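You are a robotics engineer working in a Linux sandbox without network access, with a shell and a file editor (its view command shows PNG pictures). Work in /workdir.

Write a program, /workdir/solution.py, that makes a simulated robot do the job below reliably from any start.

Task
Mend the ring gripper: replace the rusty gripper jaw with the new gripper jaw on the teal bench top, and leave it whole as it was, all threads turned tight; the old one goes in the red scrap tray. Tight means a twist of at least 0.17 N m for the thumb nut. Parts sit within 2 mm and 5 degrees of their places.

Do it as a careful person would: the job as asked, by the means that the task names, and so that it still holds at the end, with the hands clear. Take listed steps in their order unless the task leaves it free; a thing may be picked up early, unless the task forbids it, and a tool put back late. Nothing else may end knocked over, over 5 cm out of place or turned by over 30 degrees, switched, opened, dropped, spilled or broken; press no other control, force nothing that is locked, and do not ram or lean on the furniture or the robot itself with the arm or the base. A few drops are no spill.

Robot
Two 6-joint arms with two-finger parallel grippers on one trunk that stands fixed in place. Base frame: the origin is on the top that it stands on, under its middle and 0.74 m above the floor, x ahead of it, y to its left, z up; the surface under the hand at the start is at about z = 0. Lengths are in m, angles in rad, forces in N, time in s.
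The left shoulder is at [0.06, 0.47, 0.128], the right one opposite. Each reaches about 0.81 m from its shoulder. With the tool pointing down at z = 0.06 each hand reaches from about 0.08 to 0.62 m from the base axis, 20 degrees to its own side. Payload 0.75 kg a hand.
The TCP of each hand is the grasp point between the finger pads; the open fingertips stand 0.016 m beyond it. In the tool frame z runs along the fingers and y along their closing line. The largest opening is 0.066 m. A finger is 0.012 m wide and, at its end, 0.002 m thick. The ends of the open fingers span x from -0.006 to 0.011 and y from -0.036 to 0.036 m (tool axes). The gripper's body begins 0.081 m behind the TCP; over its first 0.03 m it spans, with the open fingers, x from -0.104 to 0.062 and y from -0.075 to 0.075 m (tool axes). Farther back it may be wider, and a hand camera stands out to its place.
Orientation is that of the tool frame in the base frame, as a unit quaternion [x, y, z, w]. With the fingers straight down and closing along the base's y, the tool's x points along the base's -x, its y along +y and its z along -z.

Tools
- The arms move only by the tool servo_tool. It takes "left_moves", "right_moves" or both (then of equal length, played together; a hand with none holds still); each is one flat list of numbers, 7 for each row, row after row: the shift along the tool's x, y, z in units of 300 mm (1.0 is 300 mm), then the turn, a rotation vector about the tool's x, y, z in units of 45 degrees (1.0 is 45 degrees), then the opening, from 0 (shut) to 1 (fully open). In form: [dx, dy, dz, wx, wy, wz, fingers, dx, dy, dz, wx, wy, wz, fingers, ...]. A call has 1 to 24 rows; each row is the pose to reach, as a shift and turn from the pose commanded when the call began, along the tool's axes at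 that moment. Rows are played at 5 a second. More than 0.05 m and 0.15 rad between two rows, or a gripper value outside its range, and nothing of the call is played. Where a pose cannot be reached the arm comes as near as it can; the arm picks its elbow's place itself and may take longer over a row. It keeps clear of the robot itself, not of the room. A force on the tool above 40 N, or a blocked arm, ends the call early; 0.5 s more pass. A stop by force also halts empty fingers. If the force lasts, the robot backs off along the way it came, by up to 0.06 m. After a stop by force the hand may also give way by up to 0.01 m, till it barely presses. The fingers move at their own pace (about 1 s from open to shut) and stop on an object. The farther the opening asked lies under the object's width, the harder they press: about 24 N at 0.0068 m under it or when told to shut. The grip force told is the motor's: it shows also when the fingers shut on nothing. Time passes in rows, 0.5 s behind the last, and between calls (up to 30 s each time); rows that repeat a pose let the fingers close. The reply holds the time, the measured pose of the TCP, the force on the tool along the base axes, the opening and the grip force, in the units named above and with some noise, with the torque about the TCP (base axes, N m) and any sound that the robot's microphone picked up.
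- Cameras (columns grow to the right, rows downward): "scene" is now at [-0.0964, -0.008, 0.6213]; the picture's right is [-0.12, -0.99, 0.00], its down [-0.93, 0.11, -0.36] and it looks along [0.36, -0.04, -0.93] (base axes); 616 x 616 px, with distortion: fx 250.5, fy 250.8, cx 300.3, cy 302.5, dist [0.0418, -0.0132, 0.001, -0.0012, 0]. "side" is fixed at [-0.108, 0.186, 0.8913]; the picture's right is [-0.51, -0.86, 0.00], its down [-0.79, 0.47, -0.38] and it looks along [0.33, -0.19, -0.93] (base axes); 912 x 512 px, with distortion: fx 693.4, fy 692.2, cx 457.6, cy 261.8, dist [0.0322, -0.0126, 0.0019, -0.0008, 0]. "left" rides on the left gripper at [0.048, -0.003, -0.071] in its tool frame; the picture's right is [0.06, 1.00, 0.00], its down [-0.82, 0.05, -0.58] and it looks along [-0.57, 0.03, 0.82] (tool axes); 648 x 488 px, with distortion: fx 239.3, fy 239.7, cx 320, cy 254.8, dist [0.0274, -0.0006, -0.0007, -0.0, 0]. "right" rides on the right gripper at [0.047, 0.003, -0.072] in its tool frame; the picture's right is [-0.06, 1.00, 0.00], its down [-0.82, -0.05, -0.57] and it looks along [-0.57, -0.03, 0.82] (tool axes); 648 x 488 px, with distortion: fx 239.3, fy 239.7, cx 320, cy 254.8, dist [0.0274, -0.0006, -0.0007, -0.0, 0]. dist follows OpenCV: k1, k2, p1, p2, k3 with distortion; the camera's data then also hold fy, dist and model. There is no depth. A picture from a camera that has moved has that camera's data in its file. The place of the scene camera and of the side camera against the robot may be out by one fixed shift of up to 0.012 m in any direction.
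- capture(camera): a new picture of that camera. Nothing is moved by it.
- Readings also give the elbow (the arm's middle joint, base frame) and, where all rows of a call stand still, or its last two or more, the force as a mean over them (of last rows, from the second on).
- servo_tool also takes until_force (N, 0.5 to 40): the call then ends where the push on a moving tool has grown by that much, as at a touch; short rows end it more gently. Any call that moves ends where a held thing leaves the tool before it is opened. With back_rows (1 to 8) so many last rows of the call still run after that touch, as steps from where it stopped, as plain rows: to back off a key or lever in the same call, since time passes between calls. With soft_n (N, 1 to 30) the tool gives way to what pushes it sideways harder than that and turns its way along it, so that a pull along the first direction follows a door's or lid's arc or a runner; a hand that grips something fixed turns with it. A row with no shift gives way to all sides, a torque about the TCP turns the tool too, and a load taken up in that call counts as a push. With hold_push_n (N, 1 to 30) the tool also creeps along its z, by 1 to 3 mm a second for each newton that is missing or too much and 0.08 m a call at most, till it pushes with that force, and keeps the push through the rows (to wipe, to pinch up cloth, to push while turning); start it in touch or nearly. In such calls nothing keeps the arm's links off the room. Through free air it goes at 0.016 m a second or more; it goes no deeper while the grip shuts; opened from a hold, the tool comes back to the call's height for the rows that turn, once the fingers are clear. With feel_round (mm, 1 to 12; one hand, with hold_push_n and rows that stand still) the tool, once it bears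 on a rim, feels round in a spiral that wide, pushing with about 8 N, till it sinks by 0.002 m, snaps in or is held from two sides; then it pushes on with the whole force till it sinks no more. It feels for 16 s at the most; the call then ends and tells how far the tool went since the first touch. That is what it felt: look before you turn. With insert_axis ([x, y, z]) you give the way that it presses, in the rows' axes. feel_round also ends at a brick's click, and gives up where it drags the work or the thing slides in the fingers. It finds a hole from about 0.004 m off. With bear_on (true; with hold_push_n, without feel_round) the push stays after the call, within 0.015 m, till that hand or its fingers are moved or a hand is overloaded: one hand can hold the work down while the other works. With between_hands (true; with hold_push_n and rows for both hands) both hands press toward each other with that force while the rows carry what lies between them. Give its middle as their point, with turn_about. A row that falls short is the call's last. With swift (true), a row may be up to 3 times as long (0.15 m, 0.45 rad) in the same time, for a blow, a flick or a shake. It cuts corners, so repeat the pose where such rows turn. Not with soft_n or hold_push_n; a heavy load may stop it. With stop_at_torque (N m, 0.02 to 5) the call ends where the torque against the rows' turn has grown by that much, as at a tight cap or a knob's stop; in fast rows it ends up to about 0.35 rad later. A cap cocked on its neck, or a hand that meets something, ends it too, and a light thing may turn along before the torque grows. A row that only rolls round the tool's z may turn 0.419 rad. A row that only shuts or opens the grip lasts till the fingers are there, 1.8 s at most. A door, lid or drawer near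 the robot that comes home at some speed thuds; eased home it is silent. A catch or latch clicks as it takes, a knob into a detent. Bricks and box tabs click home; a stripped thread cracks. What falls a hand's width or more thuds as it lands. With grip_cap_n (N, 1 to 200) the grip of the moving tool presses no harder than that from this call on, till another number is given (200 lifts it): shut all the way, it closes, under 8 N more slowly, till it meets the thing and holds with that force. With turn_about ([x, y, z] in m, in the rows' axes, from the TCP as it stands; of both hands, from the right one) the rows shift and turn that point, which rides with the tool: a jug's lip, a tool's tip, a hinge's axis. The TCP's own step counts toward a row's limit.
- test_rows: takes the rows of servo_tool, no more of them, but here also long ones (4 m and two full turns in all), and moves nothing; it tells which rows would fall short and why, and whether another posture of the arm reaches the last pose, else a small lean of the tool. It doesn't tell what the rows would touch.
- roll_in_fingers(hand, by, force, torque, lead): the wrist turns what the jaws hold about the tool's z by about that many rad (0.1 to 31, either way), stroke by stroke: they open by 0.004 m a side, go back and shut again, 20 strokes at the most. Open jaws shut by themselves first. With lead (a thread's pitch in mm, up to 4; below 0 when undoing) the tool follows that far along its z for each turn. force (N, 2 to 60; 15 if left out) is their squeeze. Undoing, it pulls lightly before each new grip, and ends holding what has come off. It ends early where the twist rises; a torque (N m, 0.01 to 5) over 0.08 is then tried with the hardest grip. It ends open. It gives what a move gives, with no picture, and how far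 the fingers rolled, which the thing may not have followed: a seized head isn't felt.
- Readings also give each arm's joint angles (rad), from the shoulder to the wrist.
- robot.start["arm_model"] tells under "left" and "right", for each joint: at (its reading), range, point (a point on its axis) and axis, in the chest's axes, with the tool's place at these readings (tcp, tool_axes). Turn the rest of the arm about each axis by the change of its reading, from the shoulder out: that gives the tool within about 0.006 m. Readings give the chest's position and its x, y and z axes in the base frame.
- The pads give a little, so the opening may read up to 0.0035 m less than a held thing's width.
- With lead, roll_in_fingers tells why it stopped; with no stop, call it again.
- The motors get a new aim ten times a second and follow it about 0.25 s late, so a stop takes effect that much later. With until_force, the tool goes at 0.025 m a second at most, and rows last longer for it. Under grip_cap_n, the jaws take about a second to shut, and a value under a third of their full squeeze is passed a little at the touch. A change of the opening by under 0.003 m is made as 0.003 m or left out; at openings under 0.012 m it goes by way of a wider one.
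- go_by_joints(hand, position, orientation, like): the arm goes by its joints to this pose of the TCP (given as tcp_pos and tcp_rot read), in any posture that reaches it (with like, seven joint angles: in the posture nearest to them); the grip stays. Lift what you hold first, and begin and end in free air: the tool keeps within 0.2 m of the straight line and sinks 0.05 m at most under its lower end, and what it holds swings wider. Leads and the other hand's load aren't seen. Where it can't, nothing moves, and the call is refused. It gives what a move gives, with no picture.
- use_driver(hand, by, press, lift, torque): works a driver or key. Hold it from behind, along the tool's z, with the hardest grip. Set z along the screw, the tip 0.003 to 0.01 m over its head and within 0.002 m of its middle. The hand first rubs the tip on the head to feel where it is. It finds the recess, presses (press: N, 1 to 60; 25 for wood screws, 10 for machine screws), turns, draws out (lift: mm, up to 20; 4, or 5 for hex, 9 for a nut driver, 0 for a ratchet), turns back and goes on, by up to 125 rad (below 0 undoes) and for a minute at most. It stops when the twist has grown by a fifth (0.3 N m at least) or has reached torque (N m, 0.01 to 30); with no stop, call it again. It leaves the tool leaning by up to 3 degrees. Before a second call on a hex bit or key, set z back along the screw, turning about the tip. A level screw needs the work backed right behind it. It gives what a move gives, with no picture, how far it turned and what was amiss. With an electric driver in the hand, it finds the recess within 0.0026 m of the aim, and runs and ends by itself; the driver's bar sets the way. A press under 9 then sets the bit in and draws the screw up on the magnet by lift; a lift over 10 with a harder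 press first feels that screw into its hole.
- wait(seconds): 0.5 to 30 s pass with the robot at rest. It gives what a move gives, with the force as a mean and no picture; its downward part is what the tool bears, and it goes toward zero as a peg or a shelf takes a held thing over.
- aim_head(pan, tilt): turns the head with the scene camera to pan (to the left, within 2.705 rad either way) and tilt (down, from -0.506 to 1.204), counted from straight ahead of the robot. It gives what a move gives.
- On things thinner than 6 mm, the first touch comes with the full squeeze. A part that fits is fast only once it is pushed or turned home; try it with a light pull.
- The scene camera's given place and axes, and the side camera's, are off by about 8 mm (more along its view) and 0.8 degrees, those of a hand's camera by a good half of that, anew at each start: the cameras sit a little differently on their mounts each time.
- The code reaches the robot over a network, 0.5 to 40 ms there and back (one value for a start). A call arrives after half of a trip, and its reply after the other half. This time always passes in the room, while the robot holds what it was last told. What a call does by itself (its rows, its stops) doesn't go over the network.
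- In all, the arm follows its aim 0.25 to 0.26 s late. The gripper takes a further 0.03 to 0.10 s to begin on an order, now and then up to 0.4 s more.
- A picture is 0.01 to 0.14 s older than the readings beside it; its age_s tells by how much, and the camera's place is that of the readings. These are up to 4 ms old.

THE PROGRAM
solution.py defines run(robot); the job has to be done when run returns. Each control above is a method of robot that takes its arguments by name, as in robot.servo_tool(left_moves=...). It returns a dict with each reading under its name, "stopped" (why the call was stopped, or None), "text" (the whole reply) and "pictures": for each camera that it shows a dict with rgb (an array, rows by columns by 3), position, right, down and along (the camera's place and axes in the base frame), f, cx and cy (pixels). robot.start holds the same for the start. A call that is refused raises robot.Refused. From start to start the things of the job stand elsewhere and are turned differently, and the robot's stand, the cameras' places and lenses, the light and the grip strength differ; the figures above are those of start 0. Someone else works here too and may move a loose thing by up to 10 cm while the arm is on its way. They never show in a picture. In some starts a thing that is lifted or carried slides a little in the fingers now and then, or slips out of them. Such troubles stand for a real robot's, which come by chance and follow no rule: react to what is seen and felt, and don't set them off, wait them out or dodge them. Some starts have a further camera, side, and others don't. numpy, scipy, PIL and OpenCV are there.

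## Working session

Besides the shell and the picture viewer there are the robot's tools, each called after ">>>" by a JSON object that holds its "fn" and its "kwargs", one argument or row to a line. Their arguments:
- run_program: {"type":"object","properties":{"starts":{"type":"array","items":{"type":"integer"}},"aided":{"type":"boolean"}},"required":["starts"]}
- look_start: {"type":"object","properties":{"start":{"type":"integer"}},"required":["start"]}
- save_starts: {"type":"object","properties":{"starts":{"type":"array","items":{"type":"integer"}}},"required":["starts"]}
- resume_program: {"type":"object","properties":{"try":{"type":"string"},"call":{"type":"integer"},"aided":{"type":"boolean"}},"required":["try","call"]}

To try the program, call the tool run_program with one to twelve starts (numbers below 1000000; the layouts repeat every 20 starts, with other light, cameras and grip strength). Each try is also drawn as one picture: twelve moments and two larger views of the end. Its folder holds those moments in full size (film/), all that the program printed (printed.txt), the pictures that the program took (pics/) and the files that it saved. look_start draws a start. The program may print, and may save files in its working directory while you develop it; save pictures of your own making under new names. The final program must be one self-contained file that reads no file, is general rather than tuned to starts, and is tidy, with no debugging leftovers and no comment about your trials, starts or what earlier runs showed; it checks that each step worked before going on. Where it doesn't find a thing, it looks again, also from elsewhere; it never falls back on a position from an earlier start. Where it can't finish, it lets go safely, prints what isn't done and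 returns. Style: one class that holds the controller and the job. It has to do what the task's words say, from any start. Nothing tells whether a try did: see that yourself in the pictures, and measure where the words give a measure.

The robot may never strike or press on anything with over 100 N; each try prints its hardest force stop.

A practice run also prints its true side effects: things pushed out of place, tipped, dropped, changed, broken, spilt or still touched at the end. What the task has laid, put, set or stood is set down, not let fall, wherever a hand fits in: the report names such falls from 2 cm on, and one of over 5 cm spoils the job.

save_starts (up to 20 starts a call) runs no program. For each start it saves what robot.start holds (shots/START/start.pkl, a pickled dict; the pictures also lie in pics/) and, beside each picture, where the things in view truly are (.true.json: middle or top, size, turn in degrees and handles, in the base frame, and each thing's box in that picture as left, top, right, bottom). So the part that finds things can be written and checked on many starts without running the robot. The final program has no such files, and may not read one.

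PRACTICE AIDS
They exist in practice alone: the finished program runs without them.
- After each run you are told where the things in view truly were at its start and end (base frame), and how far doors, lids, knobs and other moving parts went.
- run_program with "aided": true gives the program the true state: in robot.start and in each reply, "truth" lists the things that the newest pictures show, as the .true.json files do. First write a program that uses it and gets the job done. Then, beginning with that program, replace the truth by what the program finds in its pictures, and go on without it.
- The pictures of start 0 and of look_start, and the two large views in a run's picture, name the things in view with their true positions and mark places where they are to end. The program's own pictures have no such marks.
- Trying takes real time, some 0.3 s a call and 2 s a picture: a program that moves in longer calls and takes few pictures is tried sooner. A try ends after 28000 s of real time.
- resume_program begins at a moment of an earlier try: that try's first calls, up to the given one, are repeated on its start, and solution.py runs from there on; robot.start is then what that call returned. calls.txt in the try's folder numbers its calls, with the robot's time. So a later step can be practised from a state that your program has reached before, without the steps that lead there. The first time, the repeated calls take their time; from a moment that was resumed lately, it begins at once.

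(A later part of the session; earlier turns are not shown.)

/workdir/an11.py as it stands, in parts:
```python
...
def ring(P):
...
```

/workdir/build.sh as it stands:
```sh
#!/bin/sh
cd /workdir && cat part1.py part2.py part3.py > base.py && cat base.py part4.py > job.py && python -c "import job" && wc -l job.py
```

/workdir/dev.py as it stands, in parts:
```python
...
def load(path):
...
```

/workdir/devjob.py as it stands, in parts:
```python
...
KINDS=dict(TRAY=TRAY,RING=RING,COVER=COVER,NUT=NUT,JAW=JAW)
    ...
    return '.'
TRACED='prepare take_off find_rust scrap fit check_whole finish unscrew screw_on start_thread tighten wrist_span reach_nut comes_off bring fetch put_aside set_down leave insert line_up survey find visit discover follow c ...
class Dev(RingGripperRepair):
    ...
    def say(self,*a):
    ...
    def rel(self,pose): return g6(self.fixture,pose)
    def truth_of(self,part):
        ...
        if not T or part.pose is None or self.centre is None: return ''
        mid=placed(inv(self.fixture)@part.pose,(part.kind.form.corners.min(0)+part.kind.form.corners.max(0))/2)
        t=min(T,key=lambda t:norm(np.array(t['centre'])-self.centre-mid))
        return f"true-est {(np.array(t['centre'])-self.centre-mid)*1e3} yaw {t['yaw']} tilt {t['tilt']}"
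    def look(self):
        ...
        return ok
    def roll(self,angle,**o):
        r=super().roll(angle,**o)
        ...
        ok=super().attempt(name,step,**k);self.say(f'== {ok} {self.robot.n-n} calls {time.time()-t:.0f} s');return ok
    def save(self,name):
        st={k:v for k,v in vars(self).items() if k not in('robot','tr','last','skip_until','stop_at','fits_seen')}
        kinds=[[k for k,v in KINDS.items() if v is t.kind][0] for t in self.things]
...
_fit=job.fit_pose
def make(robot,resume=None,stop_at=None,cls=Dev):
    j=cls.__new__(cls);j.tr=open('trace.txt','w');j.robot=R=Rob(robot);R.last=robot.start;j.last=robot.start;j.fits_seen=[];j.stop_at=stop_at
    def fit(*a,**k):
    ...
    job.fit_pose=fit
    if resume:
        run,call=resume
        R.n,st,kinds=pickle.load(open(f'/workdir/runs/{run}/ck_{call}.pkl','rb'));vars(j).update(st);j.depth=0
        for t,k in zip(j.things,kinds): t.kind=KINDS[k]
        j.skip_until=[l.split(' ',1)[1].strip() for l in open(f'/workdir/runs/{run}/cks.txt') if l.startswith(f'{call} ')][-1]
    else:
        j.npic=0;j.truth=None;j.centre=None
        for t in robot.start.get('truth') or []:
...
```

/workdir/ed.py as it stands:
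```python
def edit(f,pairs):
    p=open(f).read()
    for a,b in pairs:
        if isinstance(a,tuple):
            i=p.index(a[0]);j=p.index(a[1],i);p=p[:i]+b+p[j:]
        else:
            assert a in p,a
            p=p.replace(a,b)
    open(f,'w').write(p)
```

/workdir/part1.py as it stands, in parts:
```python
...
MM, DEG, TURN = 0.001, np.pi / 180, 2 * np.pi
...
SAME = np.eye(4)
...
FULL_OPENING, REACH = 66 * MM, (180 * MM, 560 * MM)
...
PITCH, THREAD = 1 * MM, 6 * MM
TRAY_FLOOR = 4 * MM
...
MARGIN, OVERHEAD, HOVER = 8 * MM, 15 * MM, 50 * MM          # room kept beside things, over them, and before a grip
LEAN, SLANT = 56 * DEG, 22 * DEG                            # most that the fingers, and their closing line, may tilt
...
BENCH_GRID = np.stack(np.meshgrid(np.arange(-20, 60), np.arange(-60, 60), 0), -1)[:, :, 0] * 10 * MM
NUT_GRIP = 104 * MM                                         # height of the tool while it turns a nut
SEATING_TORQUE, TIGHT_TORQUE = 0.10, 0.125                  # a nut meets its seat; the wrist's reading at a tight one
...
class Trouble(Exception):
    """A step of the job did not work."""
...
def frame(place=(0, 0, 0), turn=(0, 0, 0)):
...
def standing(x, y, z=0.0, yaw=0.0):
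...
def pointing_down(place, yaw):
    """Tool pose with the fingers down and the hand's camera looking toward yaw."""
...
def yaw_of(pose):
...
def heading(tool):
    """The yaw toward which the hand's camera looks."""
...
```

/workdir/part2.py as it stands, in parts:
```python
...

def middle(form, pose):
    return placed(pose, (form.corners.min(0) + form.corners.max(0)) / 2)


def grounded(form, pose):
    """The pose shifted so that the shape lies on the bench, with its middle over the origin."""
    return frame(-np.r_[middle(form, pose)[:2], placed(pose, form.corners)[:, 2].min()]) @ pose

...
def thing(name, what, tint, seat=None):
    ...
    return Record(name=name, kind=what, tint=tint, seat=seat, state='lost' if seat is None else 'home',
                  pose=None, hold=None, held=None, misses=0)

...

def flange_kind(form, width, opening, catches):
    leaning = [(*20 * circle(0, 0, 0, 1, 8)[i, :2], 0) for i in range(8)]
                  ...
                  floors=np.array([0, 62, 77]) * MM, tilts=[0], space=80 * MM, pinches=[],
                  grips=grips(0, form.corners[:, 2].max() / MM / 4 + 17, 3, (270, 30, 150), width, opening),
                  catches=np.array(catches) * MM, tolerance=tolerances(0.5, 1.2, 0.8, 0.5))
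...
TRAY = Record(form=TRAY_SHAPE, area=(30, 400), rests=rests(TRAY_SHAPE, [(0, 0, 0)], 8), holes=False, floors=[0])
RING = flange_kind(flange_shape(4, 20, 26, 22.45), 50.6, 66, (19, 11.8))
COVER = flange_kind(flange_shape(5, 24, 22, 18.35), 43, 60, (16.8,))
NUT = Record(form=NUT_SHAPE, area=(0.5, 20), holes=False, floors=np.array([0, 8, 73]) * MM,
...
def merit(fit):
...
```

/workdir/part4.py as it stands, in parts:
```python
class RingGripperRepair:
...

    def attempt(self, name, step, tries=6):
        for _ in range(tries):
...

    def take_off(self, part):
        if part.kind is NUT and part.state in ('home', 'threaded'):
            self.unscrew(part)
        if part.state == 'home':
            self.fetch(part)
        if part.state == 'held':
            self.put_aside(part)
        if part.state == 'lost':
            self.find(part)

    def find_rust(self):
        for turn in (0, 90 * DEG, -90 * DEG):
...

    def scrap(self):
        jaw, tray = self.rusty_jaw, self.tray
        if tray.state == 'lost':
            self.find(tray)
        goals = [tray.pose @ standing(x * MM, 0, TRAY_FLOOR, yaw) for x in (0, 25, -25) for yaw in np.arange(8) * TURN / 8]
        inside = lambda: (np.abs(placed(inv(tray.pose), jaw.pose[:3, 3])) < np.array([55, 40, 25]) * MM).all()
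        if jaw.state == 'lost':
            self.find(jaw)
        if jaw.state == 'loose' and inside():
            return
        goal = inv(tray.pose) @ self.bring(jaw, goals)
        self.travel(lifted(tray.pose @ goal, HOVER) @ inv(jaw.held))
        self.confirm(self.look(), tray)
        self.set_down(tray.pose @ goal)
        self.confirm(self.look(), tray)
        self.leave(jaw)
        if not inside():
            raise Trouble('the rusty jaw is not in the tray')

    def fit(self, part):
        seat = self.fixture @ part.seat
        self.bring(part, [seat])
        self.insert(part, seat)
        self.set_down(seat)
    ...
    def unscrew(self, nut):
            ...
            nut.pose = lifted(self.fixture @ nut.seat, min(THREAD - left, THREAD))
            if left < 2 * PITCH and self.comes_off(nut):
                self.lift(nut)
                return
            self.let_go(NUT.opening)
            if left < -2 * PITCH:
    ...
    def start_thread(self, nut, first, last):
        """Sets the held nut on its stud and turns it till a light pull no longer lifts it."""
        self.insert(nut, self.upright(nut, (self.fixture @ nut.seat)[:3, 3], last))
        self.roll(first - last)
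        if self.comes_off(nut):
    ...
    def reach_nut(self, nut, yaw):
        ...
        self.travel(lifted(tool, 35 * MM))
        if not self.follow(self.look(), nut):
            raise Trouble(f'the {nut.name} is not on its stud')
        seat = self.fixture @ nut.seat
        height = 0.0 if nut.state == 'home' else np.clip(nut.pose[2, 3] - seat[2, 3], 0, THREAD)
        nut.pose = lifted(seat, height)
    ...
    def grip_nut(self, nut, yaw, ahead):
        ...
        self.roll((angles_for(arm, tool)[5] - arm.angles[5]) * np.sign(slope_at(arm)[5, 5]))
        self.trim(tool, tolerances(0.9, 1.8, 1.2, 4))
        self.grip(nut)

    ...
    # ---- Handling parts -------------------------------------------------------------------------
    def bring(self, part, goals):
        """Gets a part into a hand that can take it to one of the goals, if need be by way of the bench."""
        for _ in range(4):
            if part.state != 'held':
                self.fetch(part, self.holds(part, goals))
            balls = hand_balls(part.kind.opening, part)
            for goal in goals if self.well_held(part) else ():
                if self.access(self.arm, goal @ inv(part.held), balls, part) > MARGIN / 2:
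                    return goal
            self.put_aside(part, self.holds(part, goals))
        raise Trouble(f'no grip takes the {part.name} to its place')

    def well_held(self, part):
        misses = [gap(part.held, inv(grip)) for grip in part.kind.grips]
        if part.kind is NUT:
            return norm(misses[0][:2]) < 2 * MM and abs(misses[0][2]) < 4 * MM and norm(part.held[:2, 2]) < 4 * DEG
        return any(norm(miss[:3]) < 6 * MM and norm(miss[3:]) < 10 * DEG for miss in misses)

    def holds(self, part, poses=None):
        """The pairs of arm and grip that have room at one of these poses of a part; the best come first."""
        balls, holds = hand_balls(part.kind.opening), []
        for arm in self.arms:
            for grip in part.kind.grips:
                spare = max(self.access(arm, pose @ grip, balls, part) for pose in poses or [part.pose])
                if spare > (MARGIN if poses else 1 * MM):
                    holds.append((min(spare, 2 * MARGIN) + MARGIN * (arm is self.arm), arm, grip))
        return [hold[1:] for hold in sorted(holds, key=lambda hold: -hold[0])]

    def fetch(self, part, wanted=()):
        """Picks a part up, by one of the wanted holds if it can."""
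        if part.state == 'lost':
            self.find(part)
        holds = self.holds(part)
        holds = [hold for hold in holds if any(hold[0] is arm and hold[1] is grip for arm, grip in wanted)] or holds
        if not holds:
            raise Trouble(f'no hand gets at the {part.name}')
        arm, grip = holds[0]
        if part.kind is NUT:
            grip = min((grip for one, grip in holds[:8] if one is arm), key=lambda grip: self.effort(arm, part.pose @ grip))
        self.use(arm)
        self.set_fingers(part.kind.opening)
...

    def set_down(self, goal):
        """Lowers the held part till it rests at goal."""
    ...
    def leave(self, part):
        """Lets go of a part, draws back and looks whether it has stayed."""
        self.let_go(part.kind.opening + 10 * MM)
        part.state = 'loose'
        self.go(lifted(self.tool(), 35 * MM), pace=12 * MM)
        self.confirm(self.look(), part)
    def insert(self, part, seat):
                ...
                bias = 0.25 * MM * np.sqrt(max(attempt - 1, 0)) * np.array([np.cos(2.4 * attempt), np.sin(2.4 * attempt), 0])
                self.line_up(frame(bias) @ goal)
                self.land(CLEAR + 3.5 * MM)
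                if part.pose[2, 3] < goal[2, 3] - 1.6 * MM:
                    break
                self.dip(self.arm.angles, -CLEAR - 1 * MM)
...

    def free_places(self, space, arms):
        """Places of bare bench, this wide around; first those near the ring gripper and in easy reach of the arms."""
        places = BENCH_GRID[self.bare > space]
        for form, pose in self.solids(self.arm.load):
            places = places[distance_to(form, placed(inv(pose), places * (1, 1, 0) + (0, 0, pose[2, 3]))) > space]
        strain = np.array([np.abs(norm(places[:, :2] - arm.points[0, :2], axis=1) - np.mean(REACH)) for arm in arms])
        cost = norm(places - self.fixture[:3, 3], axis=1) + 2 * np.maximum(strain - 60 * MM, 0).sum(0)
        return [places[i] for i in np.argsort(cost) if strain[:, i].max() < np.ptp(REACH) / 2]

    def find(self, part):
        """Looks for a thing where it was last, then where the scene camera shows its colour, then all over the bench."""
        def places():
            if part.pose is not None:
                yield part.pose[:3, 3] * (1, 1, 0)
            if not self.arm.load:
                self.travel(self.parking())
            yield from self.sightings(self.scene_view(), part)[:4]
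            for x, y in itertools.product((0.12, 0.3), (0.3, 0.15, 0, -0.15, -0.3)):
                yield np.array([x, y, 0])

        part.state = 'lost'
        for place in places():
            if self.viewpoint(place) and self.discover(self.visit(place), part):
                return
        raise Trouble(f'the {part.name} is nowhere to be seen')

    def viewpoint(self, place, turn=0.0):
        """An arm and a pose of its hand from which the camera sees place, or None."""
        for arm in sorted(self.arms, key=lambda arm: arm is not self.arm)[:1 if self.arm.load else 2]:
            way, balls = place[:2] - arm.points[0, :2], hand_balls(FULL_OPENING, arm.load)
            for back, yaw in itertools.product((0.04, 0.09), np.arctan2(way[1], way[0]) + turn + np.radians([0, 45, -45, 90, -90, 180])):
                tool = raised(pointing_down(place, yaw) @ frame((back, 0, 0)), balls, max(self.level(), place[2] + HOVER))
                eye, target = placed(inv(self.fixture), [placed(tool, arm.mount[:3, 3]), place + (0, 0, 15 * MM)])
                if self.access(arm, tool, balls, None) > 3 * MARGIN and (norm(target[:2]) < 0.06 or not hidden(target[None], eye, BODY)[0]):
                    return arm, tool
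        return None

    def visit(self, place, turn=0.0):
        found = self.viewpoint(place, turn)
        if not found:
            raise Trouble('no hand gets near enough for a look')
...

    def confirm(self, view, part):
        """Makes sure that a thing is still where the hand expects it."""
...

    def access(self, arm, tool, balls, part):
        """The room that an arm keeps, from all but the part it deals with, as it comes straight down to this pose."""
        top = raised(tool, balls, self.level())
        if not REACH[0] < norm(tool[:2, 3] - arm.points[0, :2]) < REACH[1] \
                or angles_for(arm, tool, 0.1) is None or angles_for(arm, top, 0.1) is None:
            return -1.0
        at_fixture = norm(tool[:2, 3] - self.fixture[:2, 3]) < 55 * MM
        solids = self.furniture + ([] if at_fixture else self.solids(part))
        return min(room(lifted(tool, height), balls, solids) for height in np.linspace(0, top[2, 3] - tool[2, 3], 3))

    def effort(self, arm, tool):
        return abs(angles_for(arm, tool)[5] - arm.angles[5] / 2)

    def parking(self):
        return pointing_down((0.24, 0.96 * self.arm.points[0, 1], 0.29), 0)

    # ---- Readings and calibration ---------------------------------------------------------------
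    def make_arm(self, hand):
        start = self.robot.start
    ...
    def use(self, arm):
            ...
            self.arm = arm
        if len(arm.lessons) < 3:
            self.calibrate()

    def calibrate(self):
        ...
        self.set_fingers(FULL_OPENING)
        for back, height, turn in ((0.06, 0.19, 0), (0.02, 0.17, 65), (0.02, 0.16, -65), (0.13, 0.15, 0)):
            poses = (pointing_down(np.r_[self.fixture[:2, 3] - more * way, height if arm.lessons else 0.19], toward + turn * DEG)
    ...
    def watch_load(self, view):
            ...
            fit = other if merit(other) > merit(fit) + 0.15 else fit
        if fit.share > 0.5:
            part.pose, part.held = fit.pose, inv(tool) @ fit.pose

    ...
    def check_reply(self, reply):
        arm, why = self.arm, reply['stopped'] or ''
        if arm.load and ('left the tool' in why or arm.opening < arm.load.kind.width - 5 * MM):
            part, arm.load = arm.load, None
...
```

```bash
cd /workdir && cat > e2.py <<'E'
from ed import edit
edit('part2.py',[
("def middle(form, pose):","def centre_of(form, pose):"),
("frame(-np.r_[middle(form, pose)[:2]","frame(-np.r_[centre_of(form, pose)[:2]"),
("def flange_kind(form, width, opening, catches):","def flange_kind(form, height, width, opening, catches):"),
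("grips(0, form.corners[:, 2].max() / MM / 4 + 17, 3,","grips(0, height, 3,"),
("22.45), 50.6, 66,","22.45), 22, 50.6, 66,"),("18.35), 43, 60,","18.35), 23, 43, 60,"),
("hold=None, held=None, misses=0)","hold=None, held=None, fallen=False, misses=0)"),
])
edit('part4.py',[
("step, tries=6):","step, tries=10):"),
(("    def take_off(self, part):","    def find_rust"),'''    def take_off(self, part):
        if part.state == 'lost':
            self.find(part)
        if part.kind is NUT and part.state in ('home', 'threaded'):
            self.unscrew(part)
        if part.state != 'held' and centre_of(part.kind.form, part.pose)[2] > 45 * MM:
            self.fetch(part)
        if part.state == 'held':
            self.put_aside(part)

'''),
(("    def scrap(self):","    def fit(self"),'''    def scrap(self):
        jaw, tray = self.rusty_jaw, self.tray
        for part in (tray, jaw):
            if part.state == 'lost':
                self.find(part)
        if not self.in_tray(jaw) or jaw.fallen and self.ways(jaw, JAW.grips + JAW.pinches, [jaw.pose], 1 * MM):
            goal = self.bring(jaw, [standing(*placed(tray.pose, (x * MM, 0, 0))[:2], TRAY_FLOOR, yaw)
                                    for x in (0, 25, -25) for yaw in np.arange(8) * TURN / 8])
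            self.travel(lifted(goal, HOVER) @ inv(jaw.held))
            self.confirm(self.look(), tray)
            self.set_down(goal)
            self.leave(jaw)
        view = self.visit(tray.pose[:3, 3])
        self.confirm(view, tray)
        self.confirm(view, jaw)
        if not self.in_tray(jaw):
            raise Trouble('the rusty jaw is not in the tray')

    def in_tray(self, part):
        place = placed(inv(self.tray.pose), centre_of(part.kind.form, part.pose))
        return part.state == 'loose' and (np.abs(place) < np.array([60, 45, 36]) * MM).all()

'''),
("""            if left < 2 * PITCH and self.comes_off(nut):
                self.lift(nut)
                return
            self.let_go(NUT.opening)""","""            if left < 2 * PITCH and self.comes_off(nut):
                self.lift(nut)
                return
            self.let_go(NUT_OPENING)"""),
("""        self.insert(nut, self.upright(nut, (self.fixture @ nut.seat)[:3, 3], last))
""","""        self.insert(nut, standing(*(self.fixture @ nut.seat)[:3, 3], last - heading(inv(nut.held))))
"""),
(("        if not self.follow(self.look(), nut):\n","        seat = self.fixture @ nut.seat\n        height"),'''        self.confirm(self.look(), nut)
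        if not self.over_seat(nut, nut.pose, 4 * MM):
            nut.state = 'loose'
            raise Trouble(f'the {nut.name} is not on its stud')
'''),
("        self.trim(tool, tolerances(0.9, 1.8, 1.2, 4))\n        self.grip(nut)","        self.trim(tool, tolerances(0.9, 1.8, 1.2, 4))\n        self.grip(nut, NUT.grips[0])"),
(("    def bring(self, part, goals):","    def set_down("),'''    def bring(self, part, goals):
        """Gets a part into a hand that can take it to one of the goals, if need be by way of the bench."""
        wanted = self.ways(part, part.kind.grips, goals[:1] if part.kind is NUT else goals, MARGIN)
        for _ in range(6):
            if part.state != 'held':
                self.fetch(part, wanted)
            balls = hand_balls(part.hold.opening, part)
            for goal in goals if self.well_held(part) else ():
                if self.access(self.arm, goal @ inv(part.held), balls, part) > MARGIN / 2:
                    return goal
            self.put_aside(part, wanted)
        raise Trouble(f'no grip takes the {part.name} to its place')

    def well_held(self, part):
        miss = gap(part.held, inv(part.hold.pose))
        if part.kind is NUT:
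            straight = norm(miss[:2]) < 2.5 * MM and norm(part.held[:2, 2]) < 4 * DEG
        else:
            straight = norm(miss[:2]) < 6 * MM and norm(miss[3:]) < 12 * DEG
        return part.hold.rank == 0 and straight and abs(miss[2]) < 7 * MM

    def gripping(self, part, pose, hold):
        """The tool pose of a hold on a part, with the finger tips kept off what the part lies on."""
        floor = placed(pose, part.kind.form.corners)[:, 2].min()
        return raised(pose @ hold.pose, hand_balls(hold.opening), floor + 1.5 * MM)

    def ways(self, part, holds, poses, margin):
        """The pairs of arm and hold that keep this margin at one of these poses of a part; the best come first."""
        ways = []
        for arm, hold in itertools.product(self.arms, holds):
            spare, tool = max(((self.access(arm, tool, hand_balls(hold.opening), part), tool) for tool in
                               (self.gripping(part, pose, hold) for pose in poses)), key=lambda one: one[0])
            if spare > margin:
                wound = angles_for(arm, tool)[5] * arm.axes[5, 2] * (part.kind is NUT)
                ease = min(spare, 2 * MARGIN) + MARGIN * (arm is self.arm) + wound * MM
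                ways.append(Record(arm=arm, hold=hold, order=(spare < 1 * MM, hold.rank, -ease)))
        return sorted(ways, key=lambda way: way.order)

    def fetch(self, part, wanted=()):
        """Picks a part up, in one of the wanted ways if it can, and in another way after each miss."""
        if part.state == 'lost':
            self.find(part)
        ways = self.ways(part, part.kind.grips + part.kind.pinches, [part.pose], -2.5 * MM)
        if not ways:
            part.state = 'lost' if part.state == 'loose' else part.state
            raise Trouble(f'no hand gets at the {part.name}')
        ways.sort(key=lambda way: (way.order[0], not any(way.arm is one.arm and way.hold is one.hold for one in wanted)))
        way, hold = (way := ways[part.misses // 2 % len(ways)]), way.hold
        part.misses += 1
        self.use(way.arm)
        self.set_fingers(hold.opening)
        self.travel(lifted(self.gripping(part, part.pose, hold), HOVER))
        self.confirm(self.look(), part)
        if self.access(way.arm, self.gripping(part, part.pose, hold), hand_balls(hold.opening), part) < -3.5 * MM:
            raise Trouble(f'the {part.name} lies out of the reach of the fingers')
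        self.lower(self.gripping(part, part.pose, hold))
        self.confirm(self.look(), part)
        self.trim(self.gripping(part, part.pose, hold), tolerances(0.7, 1.5, 1, 1.2))
        self.grip(part, hold)
        part.misses = 0
        if part.kind is not NUT or not self.over_seat(part, part.pose, 4 * MM):
            self.take(part, self.tool())
        elif not self.comes_off(part):
            part.state = 'threaded'
            raise Trouble(f'the {part.name} is still on its thread')
        self.lift(part)

    def grip(self, part, hold):
        self.set_fingers(0)
        if abs(self.arm.opening - hold.width) > 3 * MM:
            raise Trouble(f'the fingers did not shut on the {part.name}')
        part.hold = hold

    def take(self, part, tool):
        self.arm.load, part.state, part.held = part, 'held', inv(tool) @ part.pose

    def lift(self, part):
        self.go(lifted(self.tool(), 25 * MM), pace=5 * MM)
        self.look()

    def put_aside(self, part, wanted=()):
        """Sets the held part down on a free piece of the bench, as upright as it can, and where it can be taken again."""
        arm, balls = self.arm, hand_balls(part.hold.opening + 12 * MM, part)
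        places = self.free_places(part.kind.space, [arm] + [way.arm for way in wanted[:1]])
        poses = [self.laid(part, yaw) for yaw in heading(self.tool()) + np.arange(8) * TURN / 8]
        for margin, place in itertools.product((2 * MARGIN, MARGIN / 2), places):
            goals = [frame(place) @ pose for pose in poses]
            goals = [goal for goal in goals if self.access(arm, goal @ inv(part.held), balls, part) > margin]
            for goal in sorted(goals, key=lambda goal: abs(angles_for(arm, goal @ inv(part.held))[5] - arm.angles[5])):
                if self.can_retake(part, goal, wanted, margin):
                    self.travel(lifted(goal, HOVER) @ inv(part.held))
                    self.look()
                    self.set_down(goal)
                    self.leave(part)
                    return
        raise Trouble(f'there is no room for the {part.name} on the bench')

    def laid(self, part, yaw):
        """The most upright pose in which the held part can be laid on the bench by a hand with about this heading."""
        pose = pointing_down((0, 0, 0), yaw) @ part.held
        tilts = [tilt for tilt in part.kind.tilts if abs(tilt - tilt_of(pose)) < LEAN] or [tilt_of(pose)]
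        return grounded(part.kind.form, tipped(pose, tilts[0]))

    def can_retake(self, part, pose, wanted, margin):
        if tilt_of(pose) > SLANT:
            righting = [hold for hold in part.kind.pinches if hold.rank * DEG < tilt_of(pose) - SLANT]
            return bool(self.ways(part, righting, [pose], margin))
        return not wanted or any(self.access(way.arm, pose @ way.hold.pose, hand_balls(way.hold.opening), part) > margin
                                 for way in wanted)

'''),
("""        self.let_go(part.kind.opening + 10 * MM)
        part.state = 'loose'
""","""        self.let_go(part.hold.opening + 10 * MM)
        part.state, part.fallen = 'loose', False
"""),
("""                self.line_up(frame(bias) @ goal)
""","""                self.line_up(frame(bias) @ goal)
                if not self.well_held(part):
                    raise Trouble(f'the {part.name} has slid in the fingers')
"""),
(("    def free_places(","    def confirm("),'''    def free_places(self, space, arms):
        """Places of bare bench, this wide around; first those near the hand and in easy reach of the arms."""
        places = BENCH_GRID[::2, ::2][self.bare[::2, ::2] > space]
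        for form, pose in self.solids(self.arm.load):
            places = places[distance_to(form, placed(inv(pose), places * (1, 1, 0) + (0, 0, pose[2, 3]))) > space]
        strain = np.array([np.abs(norm(places[:, :2] - arm.points[0, :2], axis=1) - np.mean(REACH)) for arm in arms])
        cost = sum(norm(places[:, :2] - pose[:2, 3], axis=1) for pose in (self.tool(), self.fixture))
        cost += 4 * np.maximum(strain - 60 * MM, 0).sum(0)
        return [places[i] for i in np.argsort(cost) if strain[:, i].max() < np.ptp(REACH) / 2]

    def find(self, part):
        """Looks for a thing where it was last, then where its colour shows, then all over the bench."""
        def places():
            if part.pose is not None:
                yield part.pose[:3, 3] * (1, 1, 0)
                yield from self.sightings(view, part)[:2] if view else ()
            if not self.arm.load:
                self.travel(self.parking())
            yield from self.sightings(self.scene_view(), part)[:4]
            yield from placed(self.fixture, circle(0, 0, 0, 80 * MM, 6)[:, :3])
            yield from itertools.product((0.3, 0.12, -0.03), (0.3, 0.15, 0, -0.15, -0.3), (0,))

        part.state, view = 'lost', None
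        for place in map(np.array, places()):
            if self.viewpoint(place):
                view = self.visit(place)
                if self.discover(view, part):
                    return
        raise Trouble(f'the {part.name} is nowhere to be seen')

    def viewpoint(self, place, turn=0.0):
        """An arm and a pose of its hand from which the camera sees place past the fingers, or None."""
        for arm in sorted(self.arms, key=lambda arm: arm is not self.arm)[:1 if self.arm.load else 2]:
            way, balls = place[:2] - arm.points[0, :2], hand_balls(FULL_OPENING, arm.load)
            yaws = np.arctan2(way[1], way[0]) + turn + np.radians([0, 45, -45, 90, -90, 135, -135, 180])
            for back, yaw in itertools.product((-0.02, 0.02) if arm.load else (0.02, -0.03, 0.09), yaws):
                tool = pointing_down(place, yaw) @ frame((back, 0, 0))
                tool = raised(tool, balls, max(self.level(), place[2] + HOVER))
                eye, target = placed(inv(self.fixture), [placed(tool, arm.mount[:3, 3]), place + (0, 0, 10 * MM)])
                in_view = norm(target[:2]) < 60 * MM or not hidden(target[None], eye, BODY)[0]
                if in_view and self.access(arm, tool, balls, None) > 3 * MARGIN:
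                    return arm, tool
        return None

    def visit(self, place, turn=0.0):
        found = self.viewpoint(place, turn)
        if not found:
            raise Trouble('no hand gets near enough for a look')
        self.use(found[0])
        self.travel(found[1])
        if not self.arm.load:
            self.set_fingers(FULL_OPENING)
        return self.look()

    def sightings(self, view, part):
        """Places where the view shows a patch of a thing's colour that is no other known thing."""
        alike = [(other.kind.form, other.pose) for other in self.things
                 if other is not part and other.state != 'lost' and (other.tint == part.tint or part.tint == 'steel')]
        alike += self.furniture + [(BODY, self.fixture)] * (part.tint == 'steel')
        return patches(view, tinted(view, part.tint) & ~covered(view, alike, 3), part.kind.area, 15 * MM)

    def discover(self, view, part):
        """Fits a thing, in each way it can lie, to the patches of its colour and to where it was last."""
        kind, eye, others, places = part.kind, view.pose[:3, 3], self.solids(part), []
        rays = [(place - eye) / (place[2] - eye[2]) for place in self.sightings(view, part)[:3]]
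        for floor in kind.floors:
            spots = [eye + ray * (floor + 15 * MM - eye[2]) for ray in rays]
            spots += [] if part.pose is None else [centre_of(kind.form, part.pose)]
            places += [(*spot[:2], floor) for spot in spots
                       if floor == 0 or room(frame((*spot[:2], floor)), np.zeros((1, 4)), others) < 15 * MM]
        yaw, fits = yaw_of(part.pose) if kind.holes else 0, []
        for poses in kind.rests:
            doubt = self.doubt_about(poses[0], 6 * MM, 8 * DEG)
            fit = best_fit(view, [(kind.form, SAME)], [standing(*place, yaw) @ pose for place in places for pose in poses],
                           doubt, others, 24)
            if fit.count and self.is_free(part, fit.pose):
                fits.append((fit, doubt))
        if not fits:
            return False
        fit, doubt = max(fits, key=lambda one: merit(one[0]))
        return self.accept(match_holes(view, kind.form, fit, doubt, others, 60 * DEG) if kind.holes else fit, part)

    def follow(self, view, part):
        """Measures a thing that is about where it was."""
        form, others, doubt = part.kind.form, self.solids(part), self.doubt_about(part.pose, 3 * MM, 4 * DEG)
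        fit = max(fit_pose(view, [(form, SAME)], part.pose, doubt, others),
                  best_fit(view, [(form, SAME)], [part.pose], doubt, others, 25), key=merit)
        if part.kind.holes:
            fit = match_holes(view, form, fit, doubt, others, 12 * DEG)
        return self.is_free(part, fit.pose) and self.accept(fit, part)

    def doubt_about(self, pose, shift, yaw):
        """What stands upright stands truly so; what has fallen over may lean on something."""
        tilt = 0.7 * DEG if min(tilt_of(pose), np.pi - tilt_of(pose)) < 3 * DEG else 4 * DEG
        return spread((shift, shift, 2 * MM), (tilt, tilt, yaw))

    def is_free(self, part, pose):
        """Tells that no other thing of the same kind is known to be at this pose."""
        form = part.kind.form
        return all(norm(centre_of(form, pose) - centre_of(form, other.pose)) > 12 * MM for other in self.things
                   if other.kind is part.kind and other is not part and other.state != 'lost')

    def accept(self, fit, part):
        if fit.share < 0.55 or fit.count < 25:
            return False
        part.pose = fit.pose
        if part.state == 'lost':
            part.state = 'loose'
        return True

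'''),
(("    def access(","    def parking("),'''    def access(self, arm, tool, balls, part):
        """The room that an arm keeps, from all but the part it deals with, as it comes straight down to this pose."""
        if -tool[2, 2] < np.cos(LEAN) or abs(tool[2, 1]) > np.sin(SLANT) \\
                or not REACH[0] < norm(tool[:2, 3] - arm.points[0, :2]) < REACH[1]:
            return -1.0
        top = raised(tool, balls, self.level())
        if angles_for(arm, tool, 0.1) is None or angles_for(arm, top, 0.1) is None:
            return -1.0
        made_for_it = part is None or self.over_seat(part, tool @ pointing_down((0, 0, 0), 0), 12 * MM)
        solids = self.furniture + ([] if made_for_it else self.solids(part))
        return min(room(lifted(tool, height), balls, solids) for height in np.linspace(0, top[2, 3] - tool[2, 3], 3))

    def over_seat(self, part, pose, distance):
        """Tells whether a pose is about upright and within this distance of the plumb line through the part's seat."""
        return part.seat is not None and tilt_of(pose) < 15 * DEG \\
            and norm(pose[:2, 3] - (self.fixture @ part.seat)[:2, 3]) < distance

'''),
(("        for back, height, turn in ((0.06","        if len(arm.lessons) < 3:\n            raise"),'''        for back, height, turn in ((0.06, 0.19, 0), (0.02, 0.17, 65), (0.02, 0.16, -65), (0.13, 0.15, 0),
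                                   (0.09, 0.17, 30), (0.09, 0.17, -30), (0.02, 0.16, 0)):
            poses = (pointing_down(np.r_[self.fixture[:2, 3] - more * way, height if arm.lessons else 0.19], toward + turn * DEG)
                     for more in back + np.arange(0, 0.2, 0.02))
            tool = next((pose for pose in poses if self.access(arm, pose, balls, None) > 35 * MM), None)
            if tool is not None and len(arm.lessons) < 4:
                self.travel(tool)
                self.look()
'''),
("""        if fit.share > 0.5:
            part.pose, part.held""","""        if part.kind.holes:
            fit = match_holes(view, part.kind.form, fit, doubt, others, 12 * DEG)
        if fit.share > 0.5:
            part.pose, part.held"""),
("arm.opening < arm.load.kind.width - 5 * MM):","arm.opening < arm.load.hold.width - 5 * MM):"),
("            part.state = 'lost'\n            raise Trouble(f'the {part.name} slipped","            part.state, part.fallen = 'lost', True\n            raise Trouble(f'the {part.name} slipped"),
("NUT.opening","NUT_OPENING"),
("        way, hold = (way := ways[part.misses // 2 % len(ways)]), way.hold\n        part.misses += 1\n","        way = ways[part.misses // 2 % len(ways)]\n        hold, part.misses = way.hold, part.misses + 1\n"),
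])
edit('part1.py',[("NUT_GRIP = 104 * MM                                         # height of the tool while it turns a nut","NUT_GRIP, NUT_OPENING = 104 * MM, 32 * MM                   # height of the tool at a nut; the fingers between strokes")])
edit('devjob.py',[("insert line_up survey","insert line_up survey")])
E
python e2.py && ./build.sh && cat > mock.py <<'E'
"""offline planning check with the true layouts"""
from devjob import *
import json,sys
class R:
    Refused=KeyError
    def __init__(s,n): s.start=pickle.load(open(f'shots/{n}/start.pkl','rb'))
    def capture(s,camera): return s.start
def world(n):
    j=RingGripperRepair(R(n));j.survey()
    T=json.load(open(f'shots/{n}/pics/000_scene.true.json'))['things'];t=T[0]
    j.new_jaw.pose=standing(*t['centre'][:2],0,t['yaw']*DEG);j.new_jaw.state='loose'
    j.arm=min(j.arms,key=lambda arm: norm(arm.points[0,:2]-j.fixture[:2,3]))
    return j
H=lambda ws:' '.join(w.arm.hand[0]+str(w.hold.rank)+'!'*w.order[0] for w in ws[:4])
def one(n):
    t0=time.time();j=world(n)
    out=f'{n} {j.fixture[:2,3]*1e3} {j.arm.hand[0]} tray {j.tray.state} spans '+str([int(np.degrees(np.diff(j.wrist_span(u))[0])) for u in j.nuts])
    for u in j.nuts: u.state='lost'
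    out+=' | ring '+H(j.ways(j.ring,RING.grips,[j.ring.pose],MARGIN))
    j.ring.state=j.cover.state='lost'
    jaw=j.jaws[2];goals=[standing(*placed(j.tray.pose,(x*MM,0,0))[:2],TRAY_FLOOR,yaw) for x in (0,25,-25) for yaw in np.arange(8)*TURN/8]
    out+=' | slot '+H(j.ways(jaw,JAW.grips,[jaw.pose],MARGIN))+' | tray '+H(j.ways(jaw,JAW.grips,goals,MARGIN))+' | new '+H(j.ways(j.new_jaw,JAW.grips+JAW.pinches,[j.new_jaw.pose],-.0025))
    out+=f' | view {j.viewpoint(j.new_jaw.pose[:3,3]) is not None} {j.viewpoint(j.tray.pose[:3,3]) is not None} free {len(j.free_places(.045,[j.arm]))} {len(j.free_places(.08,[j.arm]))}'
    return out+f' {time.time()-t0:.1f}'
if __name__=='__main__':
    import multiprocessing as mp
    print('\n'.join(mp.Pool(4).map(one,range(20))))
E
nproc; OMP_NUM_THREADS=1 python mock.py
```

```text
1526 job.py
2multiprocessing.pool.RemoteTraceback: 
"""
Traceback (most recent call last):
  File "/workdir/mock.py", line 19, in one
    out+=' | ring '+H(j.ways(j.ring,RING.grips,[j.ring.pose],MARGIN))
                    ~^^^^^^^^^^^^^^^^^^^^^^^^^^^^^^^^^^^^^^^^^^^^^^^^
  File "/workdir/mock.py", line 14, in <lambda>
    H=lambda ws:' '.join(w.arm.hand[0]+str(w.hold.rank)+'!'*w.order[0] for w in ws[:4])
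                ~~~~~~~~^^^^^^^^^^^^^^^^^^^^^^^^^^^^^^^^^^^^^^^^^^^^^^^^^^^^^^^^^^^^^^^
  File "/workdir/mock.py", line 14, in <genexpr>
    H=lambda ws:' '.join(w.arm.hand[0]+str(w.hold.rank)+'!'*w.order[0] for w in ws[:4])
                                                        ~~~^~~~~~~~~~~
TypeError: can't multiply sequence by non-int of type 'numpy.bool'
"""

The above exception was the direct cause of the following exception:

Traceback (most recent call last):
  File "/workdir/mock.py", line 27, in <module>
    print('\n'.join(mp.Pool(4).map(one,range(20))))
                    ~~~~~~~~~~~~~~^^^^^^^^^^^^^^^
TypeError: can't multiply sequence by non-int of type 'numpy.bool'
```

```bash
cd /workdir && sed -i "s/'!'\*w.order\[0\]/'!'*int(w.order[0])/; s/Pool(4)/Pool(2)/" mock.py && OMP_NUM_THREADS=1 python mock.py
```

```text
0 [150.2  29.1] l tray loose spans [330, 330, 330] | ring l0 l0 l0 r0 | slot l0 l0 r0 | tray r0 r0 | new l0 l0 l1 l1 | view True True free 384 244 2.2
1 [152.3  30.2] l tray loose spans [330, 330, 330] | ring l0 l0 l0 r0 | slot l0 l0 r0 r0 | tray r0 r0 | new l0 l0 l1 l1 | view True True free 372 247 2.1
2 [251.3 -69.2] r tray loose spans [329, 329, 330] | ring r0 r0 r0 | slot r0 r0 | tray r0 r0 | new r0 r1 r1 | view True True free 365 182 2.2
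3 [150.3 -71.8] r tray loose spans [330, 330, 330] | ring r0 r0 r0 l0 | slot r0 r0 | tray r0 r0 | new l0 l0 l1 l1 | view True True free 250 109 2.2
4 [201.1  27.7] l tray loose spans [320, 330, 330] | ring l0 l0 l0 r0 | slot l0 l0 r0 r0 | tray r0 r0 | new r0 r0 r1 | view True True free 448 294 2.2
5 [250.8 130.8] l tray loose spans [330, 330, 330] | ring l0 l0 l0 | slot l0 l0 | tray r0 r0 | new l0 l0 l1 l1 | view True True free 359 189 2.3
6 [251.   33.4] l tray loose spans [330, 330, 330] | ring l0 l0 l0 r0 | slot l0 l0 r0 r0 | tray r0 r0 | new l0 l0 l1 l1 | view True True free 401 242 2.3
7 [251.7  27.5] l tray loose spans [330, 330, 330] | ring l0 l0 l0 r0 | slot l0 l0 r0 r0 | tray r0 r0 | new l0 l0 l1 l1 | view True True free 448 311 2.3
8 [98. 81.] l tray loose spans [330, 109, 320] | ring l0 l0 l0 r0 | slot l0 r0 | tray r0 r0 | new l0 l1 l1 l45 | view True True free 331 200 2.3
9 [351.2 130.8] l tray loose spans [329, 330, 329] | ring l0 l0 l0 | slot l0 l0 | tray r0 r0 | new l0 l1 l1 l45 | view True True free 354 177 2.2
10 [200.8  28.8] l tray loose spans [320, 330, 330] | ring l0 l0 l0 r0 | slot l0 l0 r0 r0 | tray r0 r0 | new l0 l0 r0 r0 | view True True free 411 264 2.2
11 [200.2  81.8] l tray loose spans [330, 330, 330] | ring l0 l0 l0 | slot l0 l0 r0 r0 | tray r0 r0 | new l0 l0 l1 l1 | view True True free 318 174 2.2
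12 [251.4  32.1] l tray loose spans [330, 330, 330] | ring l0 l0 l0 r0 | slot l0 l0 r0 r0 | tray r0 r0 | new l0 l0 l1 l1 | view True True free 474 317 2.2
13 [301.3  80.1] l tray loose spans [330, 330, 330] | ring l0 l0 l0 | slot l0 l0 | tray l0 l0 r0 r0 | new r0 r0 r1 r1 | view True True free 400 284 2.3
14 [150.6 -20.9] r tray loose spans [320, 330, 330] | ring r0 r0 r0 l0 | slot r0 r0 l0 | tray r0 r0 | new l0 l0 l1 l1 | view True True free 332 169 2.2
15 [150.2  80.4] l tray loose spans [330, 330, 330] | ring l0 l0 l0 r0 | slot l0 l0 r0 | tray l0 l0 r0 r0 | new l0 l0 l1 l1 | view True True free 275 155 2.3
16 [251.5 -18.3] r tray loose spans [329, 319, 329] | ring r0 r0 r0 l0 | slot r0 r0 l0 l0 | tray r0 r0 | new l0 l0 l1 l45 | view True True free 383 170 2.2
17 [250.8  30. ] l tray loose spans [330, 330, 330] | ring l0 l0 l0 r0 | slot l0 l0 r0 r0 | tray r0 r0 | new l0 l0 l1 l1 | view True True free 357 184 2.2
18 [149.9  29.2] l tray loose spans [330, 330, 330] | ring l0 l0 l0 r0 | slot l0 l0 r0 | tray r0 r0 | new l0 l0 l1 l1 | view True True free 325 193 2.1
19 [201.1  80.8] l tray loose spans [330, 330, 330] | ring l0 l0 l0 | slot l0 l0 r0 r0 | tray r0 r0 | new l0 l1 l1 l45 | view True True free 342 193 2.2
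```

```bash
cd /workdir && cat > e3.py <<'E'
from ed import edit
edit('part4.py',[
("""                wound = angles_for(arm, tool)[5] * arm.axes[5, 2] * (part.kind is NUT)
                ease = min(spare, 2 * MARGIN) + MARGIN * (arm is self.arm) + wound * MM
""","""                wound = angles_for(arm, tool)[5] * arm.axes[5, 2] * (part.kind is NUT)
                stretch = max(norm(tool[:2, 3] - arm.points[0, :2]) - np.mean(REACH), 0)
                ease = min(spare, 2 * MARGIN) + (3 * (arm is self.arm) + wound) * MM - stretch / 10
"""),
("""        ways.sort(key=lambda way: (way.order[0], not any(way.arm is one.arm and way.hold is one.hold for one in wanted)))
""","""        useful = lambda way: any(way.arm is one.arm and way.hold is one.hold for one in wanted)
        ways.sort(key=lambda way: (way.order[0], not useful(way), useful(way) and way.arm is not wanted[0].arm))
"""),
])
edit('devjob.py',[
("    def save(self,name):",'''    hazard=None; fuse=None
    def play(self,aims,pace=30*MM,**o):
        a=self.arm
        if not(self.hazard and a.load and a.grip==0): return super().play(aims,pace,**o)
        if self.fuse is None: self.fuse=self.rng.exponential(self.hazard)
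        t=self.last['time_s'];marks=[forward(a,x)[0] for x in [a.aim]+list(aims)]
        need=.5+.2*sum(1+int(max(norm(gap(p,q)[:3])/pace,norm(gap(p,q)[3:])/.135)) for p,q in zip(marks,marks[1:]))
        if need<self.fuse:
            r=super().play(aims,pace,**o);self.fuse-=self.last['time_s']-t;return r
        k=self.fuse/need*len(aims);i=int(k);self.fuse=None;pts=[a.aim]+list(aims)
        super().play(list(aims[:i])+[pts[i]+(pts[i+1]-pts[i])*(k-i)],pace)
        self.drop()
    def drop(self):
        a=self.arm;p=a.load;self.say('INJECT',p.name,'at',self.rel(p.pose));a.load=None
        self.set_fingers(a.opening+4*MM);self.robot.wait(seconds=.5);self.set_fingers(0);p.state,p.fallen='lost',True
        raise Trouble(f'the {p.name} slipped out of the fingers (injected)')
    def save(self,name):'''),
("'stop_at','fits_seen')}","'stop_at','fits_seen','hazard','fuse','rng')}"),
("def make(robot,resume=None,stop_at=None,cls=Dev):\n","def make(robot,resume=None,stop_at=None,cls=Dev,hazard=None,seed=0):\n"),
("    if resume:\n","    j.hazard=hazard;j.rng=np.random.default_rng(seed+int(abs(robot.start['left_tcp_pos'][0])*1e4))\n    if resume:\n"),
("        for t,k in zip(j.things,kinds): t.kind=KINDS[k]\n","        for t,k in zip(j.things,kinds):\n            t.kind=KINDS[k]\n            for a,b in dict(hold=None,fallen=False,misses=0).items(): vars(t).setdefault(a,b)\n"),
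("        mid=placed(inv(self.fixture)@part.pose,(part.kind.form.corners.min(0)+part.kind.form.corners.max(0))/2)\n","        mid=centre_of(part.kind.form,part.pose)-self.fixture[:3,3]\n"),
("yaw {t['yaw']} tilt {t['tilt']}\"","yaw {t['yaw']} tilt {t['tilt']}/{np.degrees(tilt_of(part.pose)):.0f}\""),
("    def roll(self,angle,**o):","    def grip(self,part,hold):\n        if part.state not in('threaded','home'): self.say('grip rank',hold.rank,'lean',round(np.degrees(np.arccos(-self.tool()[2,2]))),self.arm.hand,self.arm.angles.round(2))\n        super().grip(part,hold)\n    def roll(self,angle,**o):"),
])
E
python e3.py && ./build.sh && cat solution.py
```

```text
1528 job.py
import sys; sys.path.insert(0,'/workdir')
from devjob import go
def run(robot): go(robot)
```

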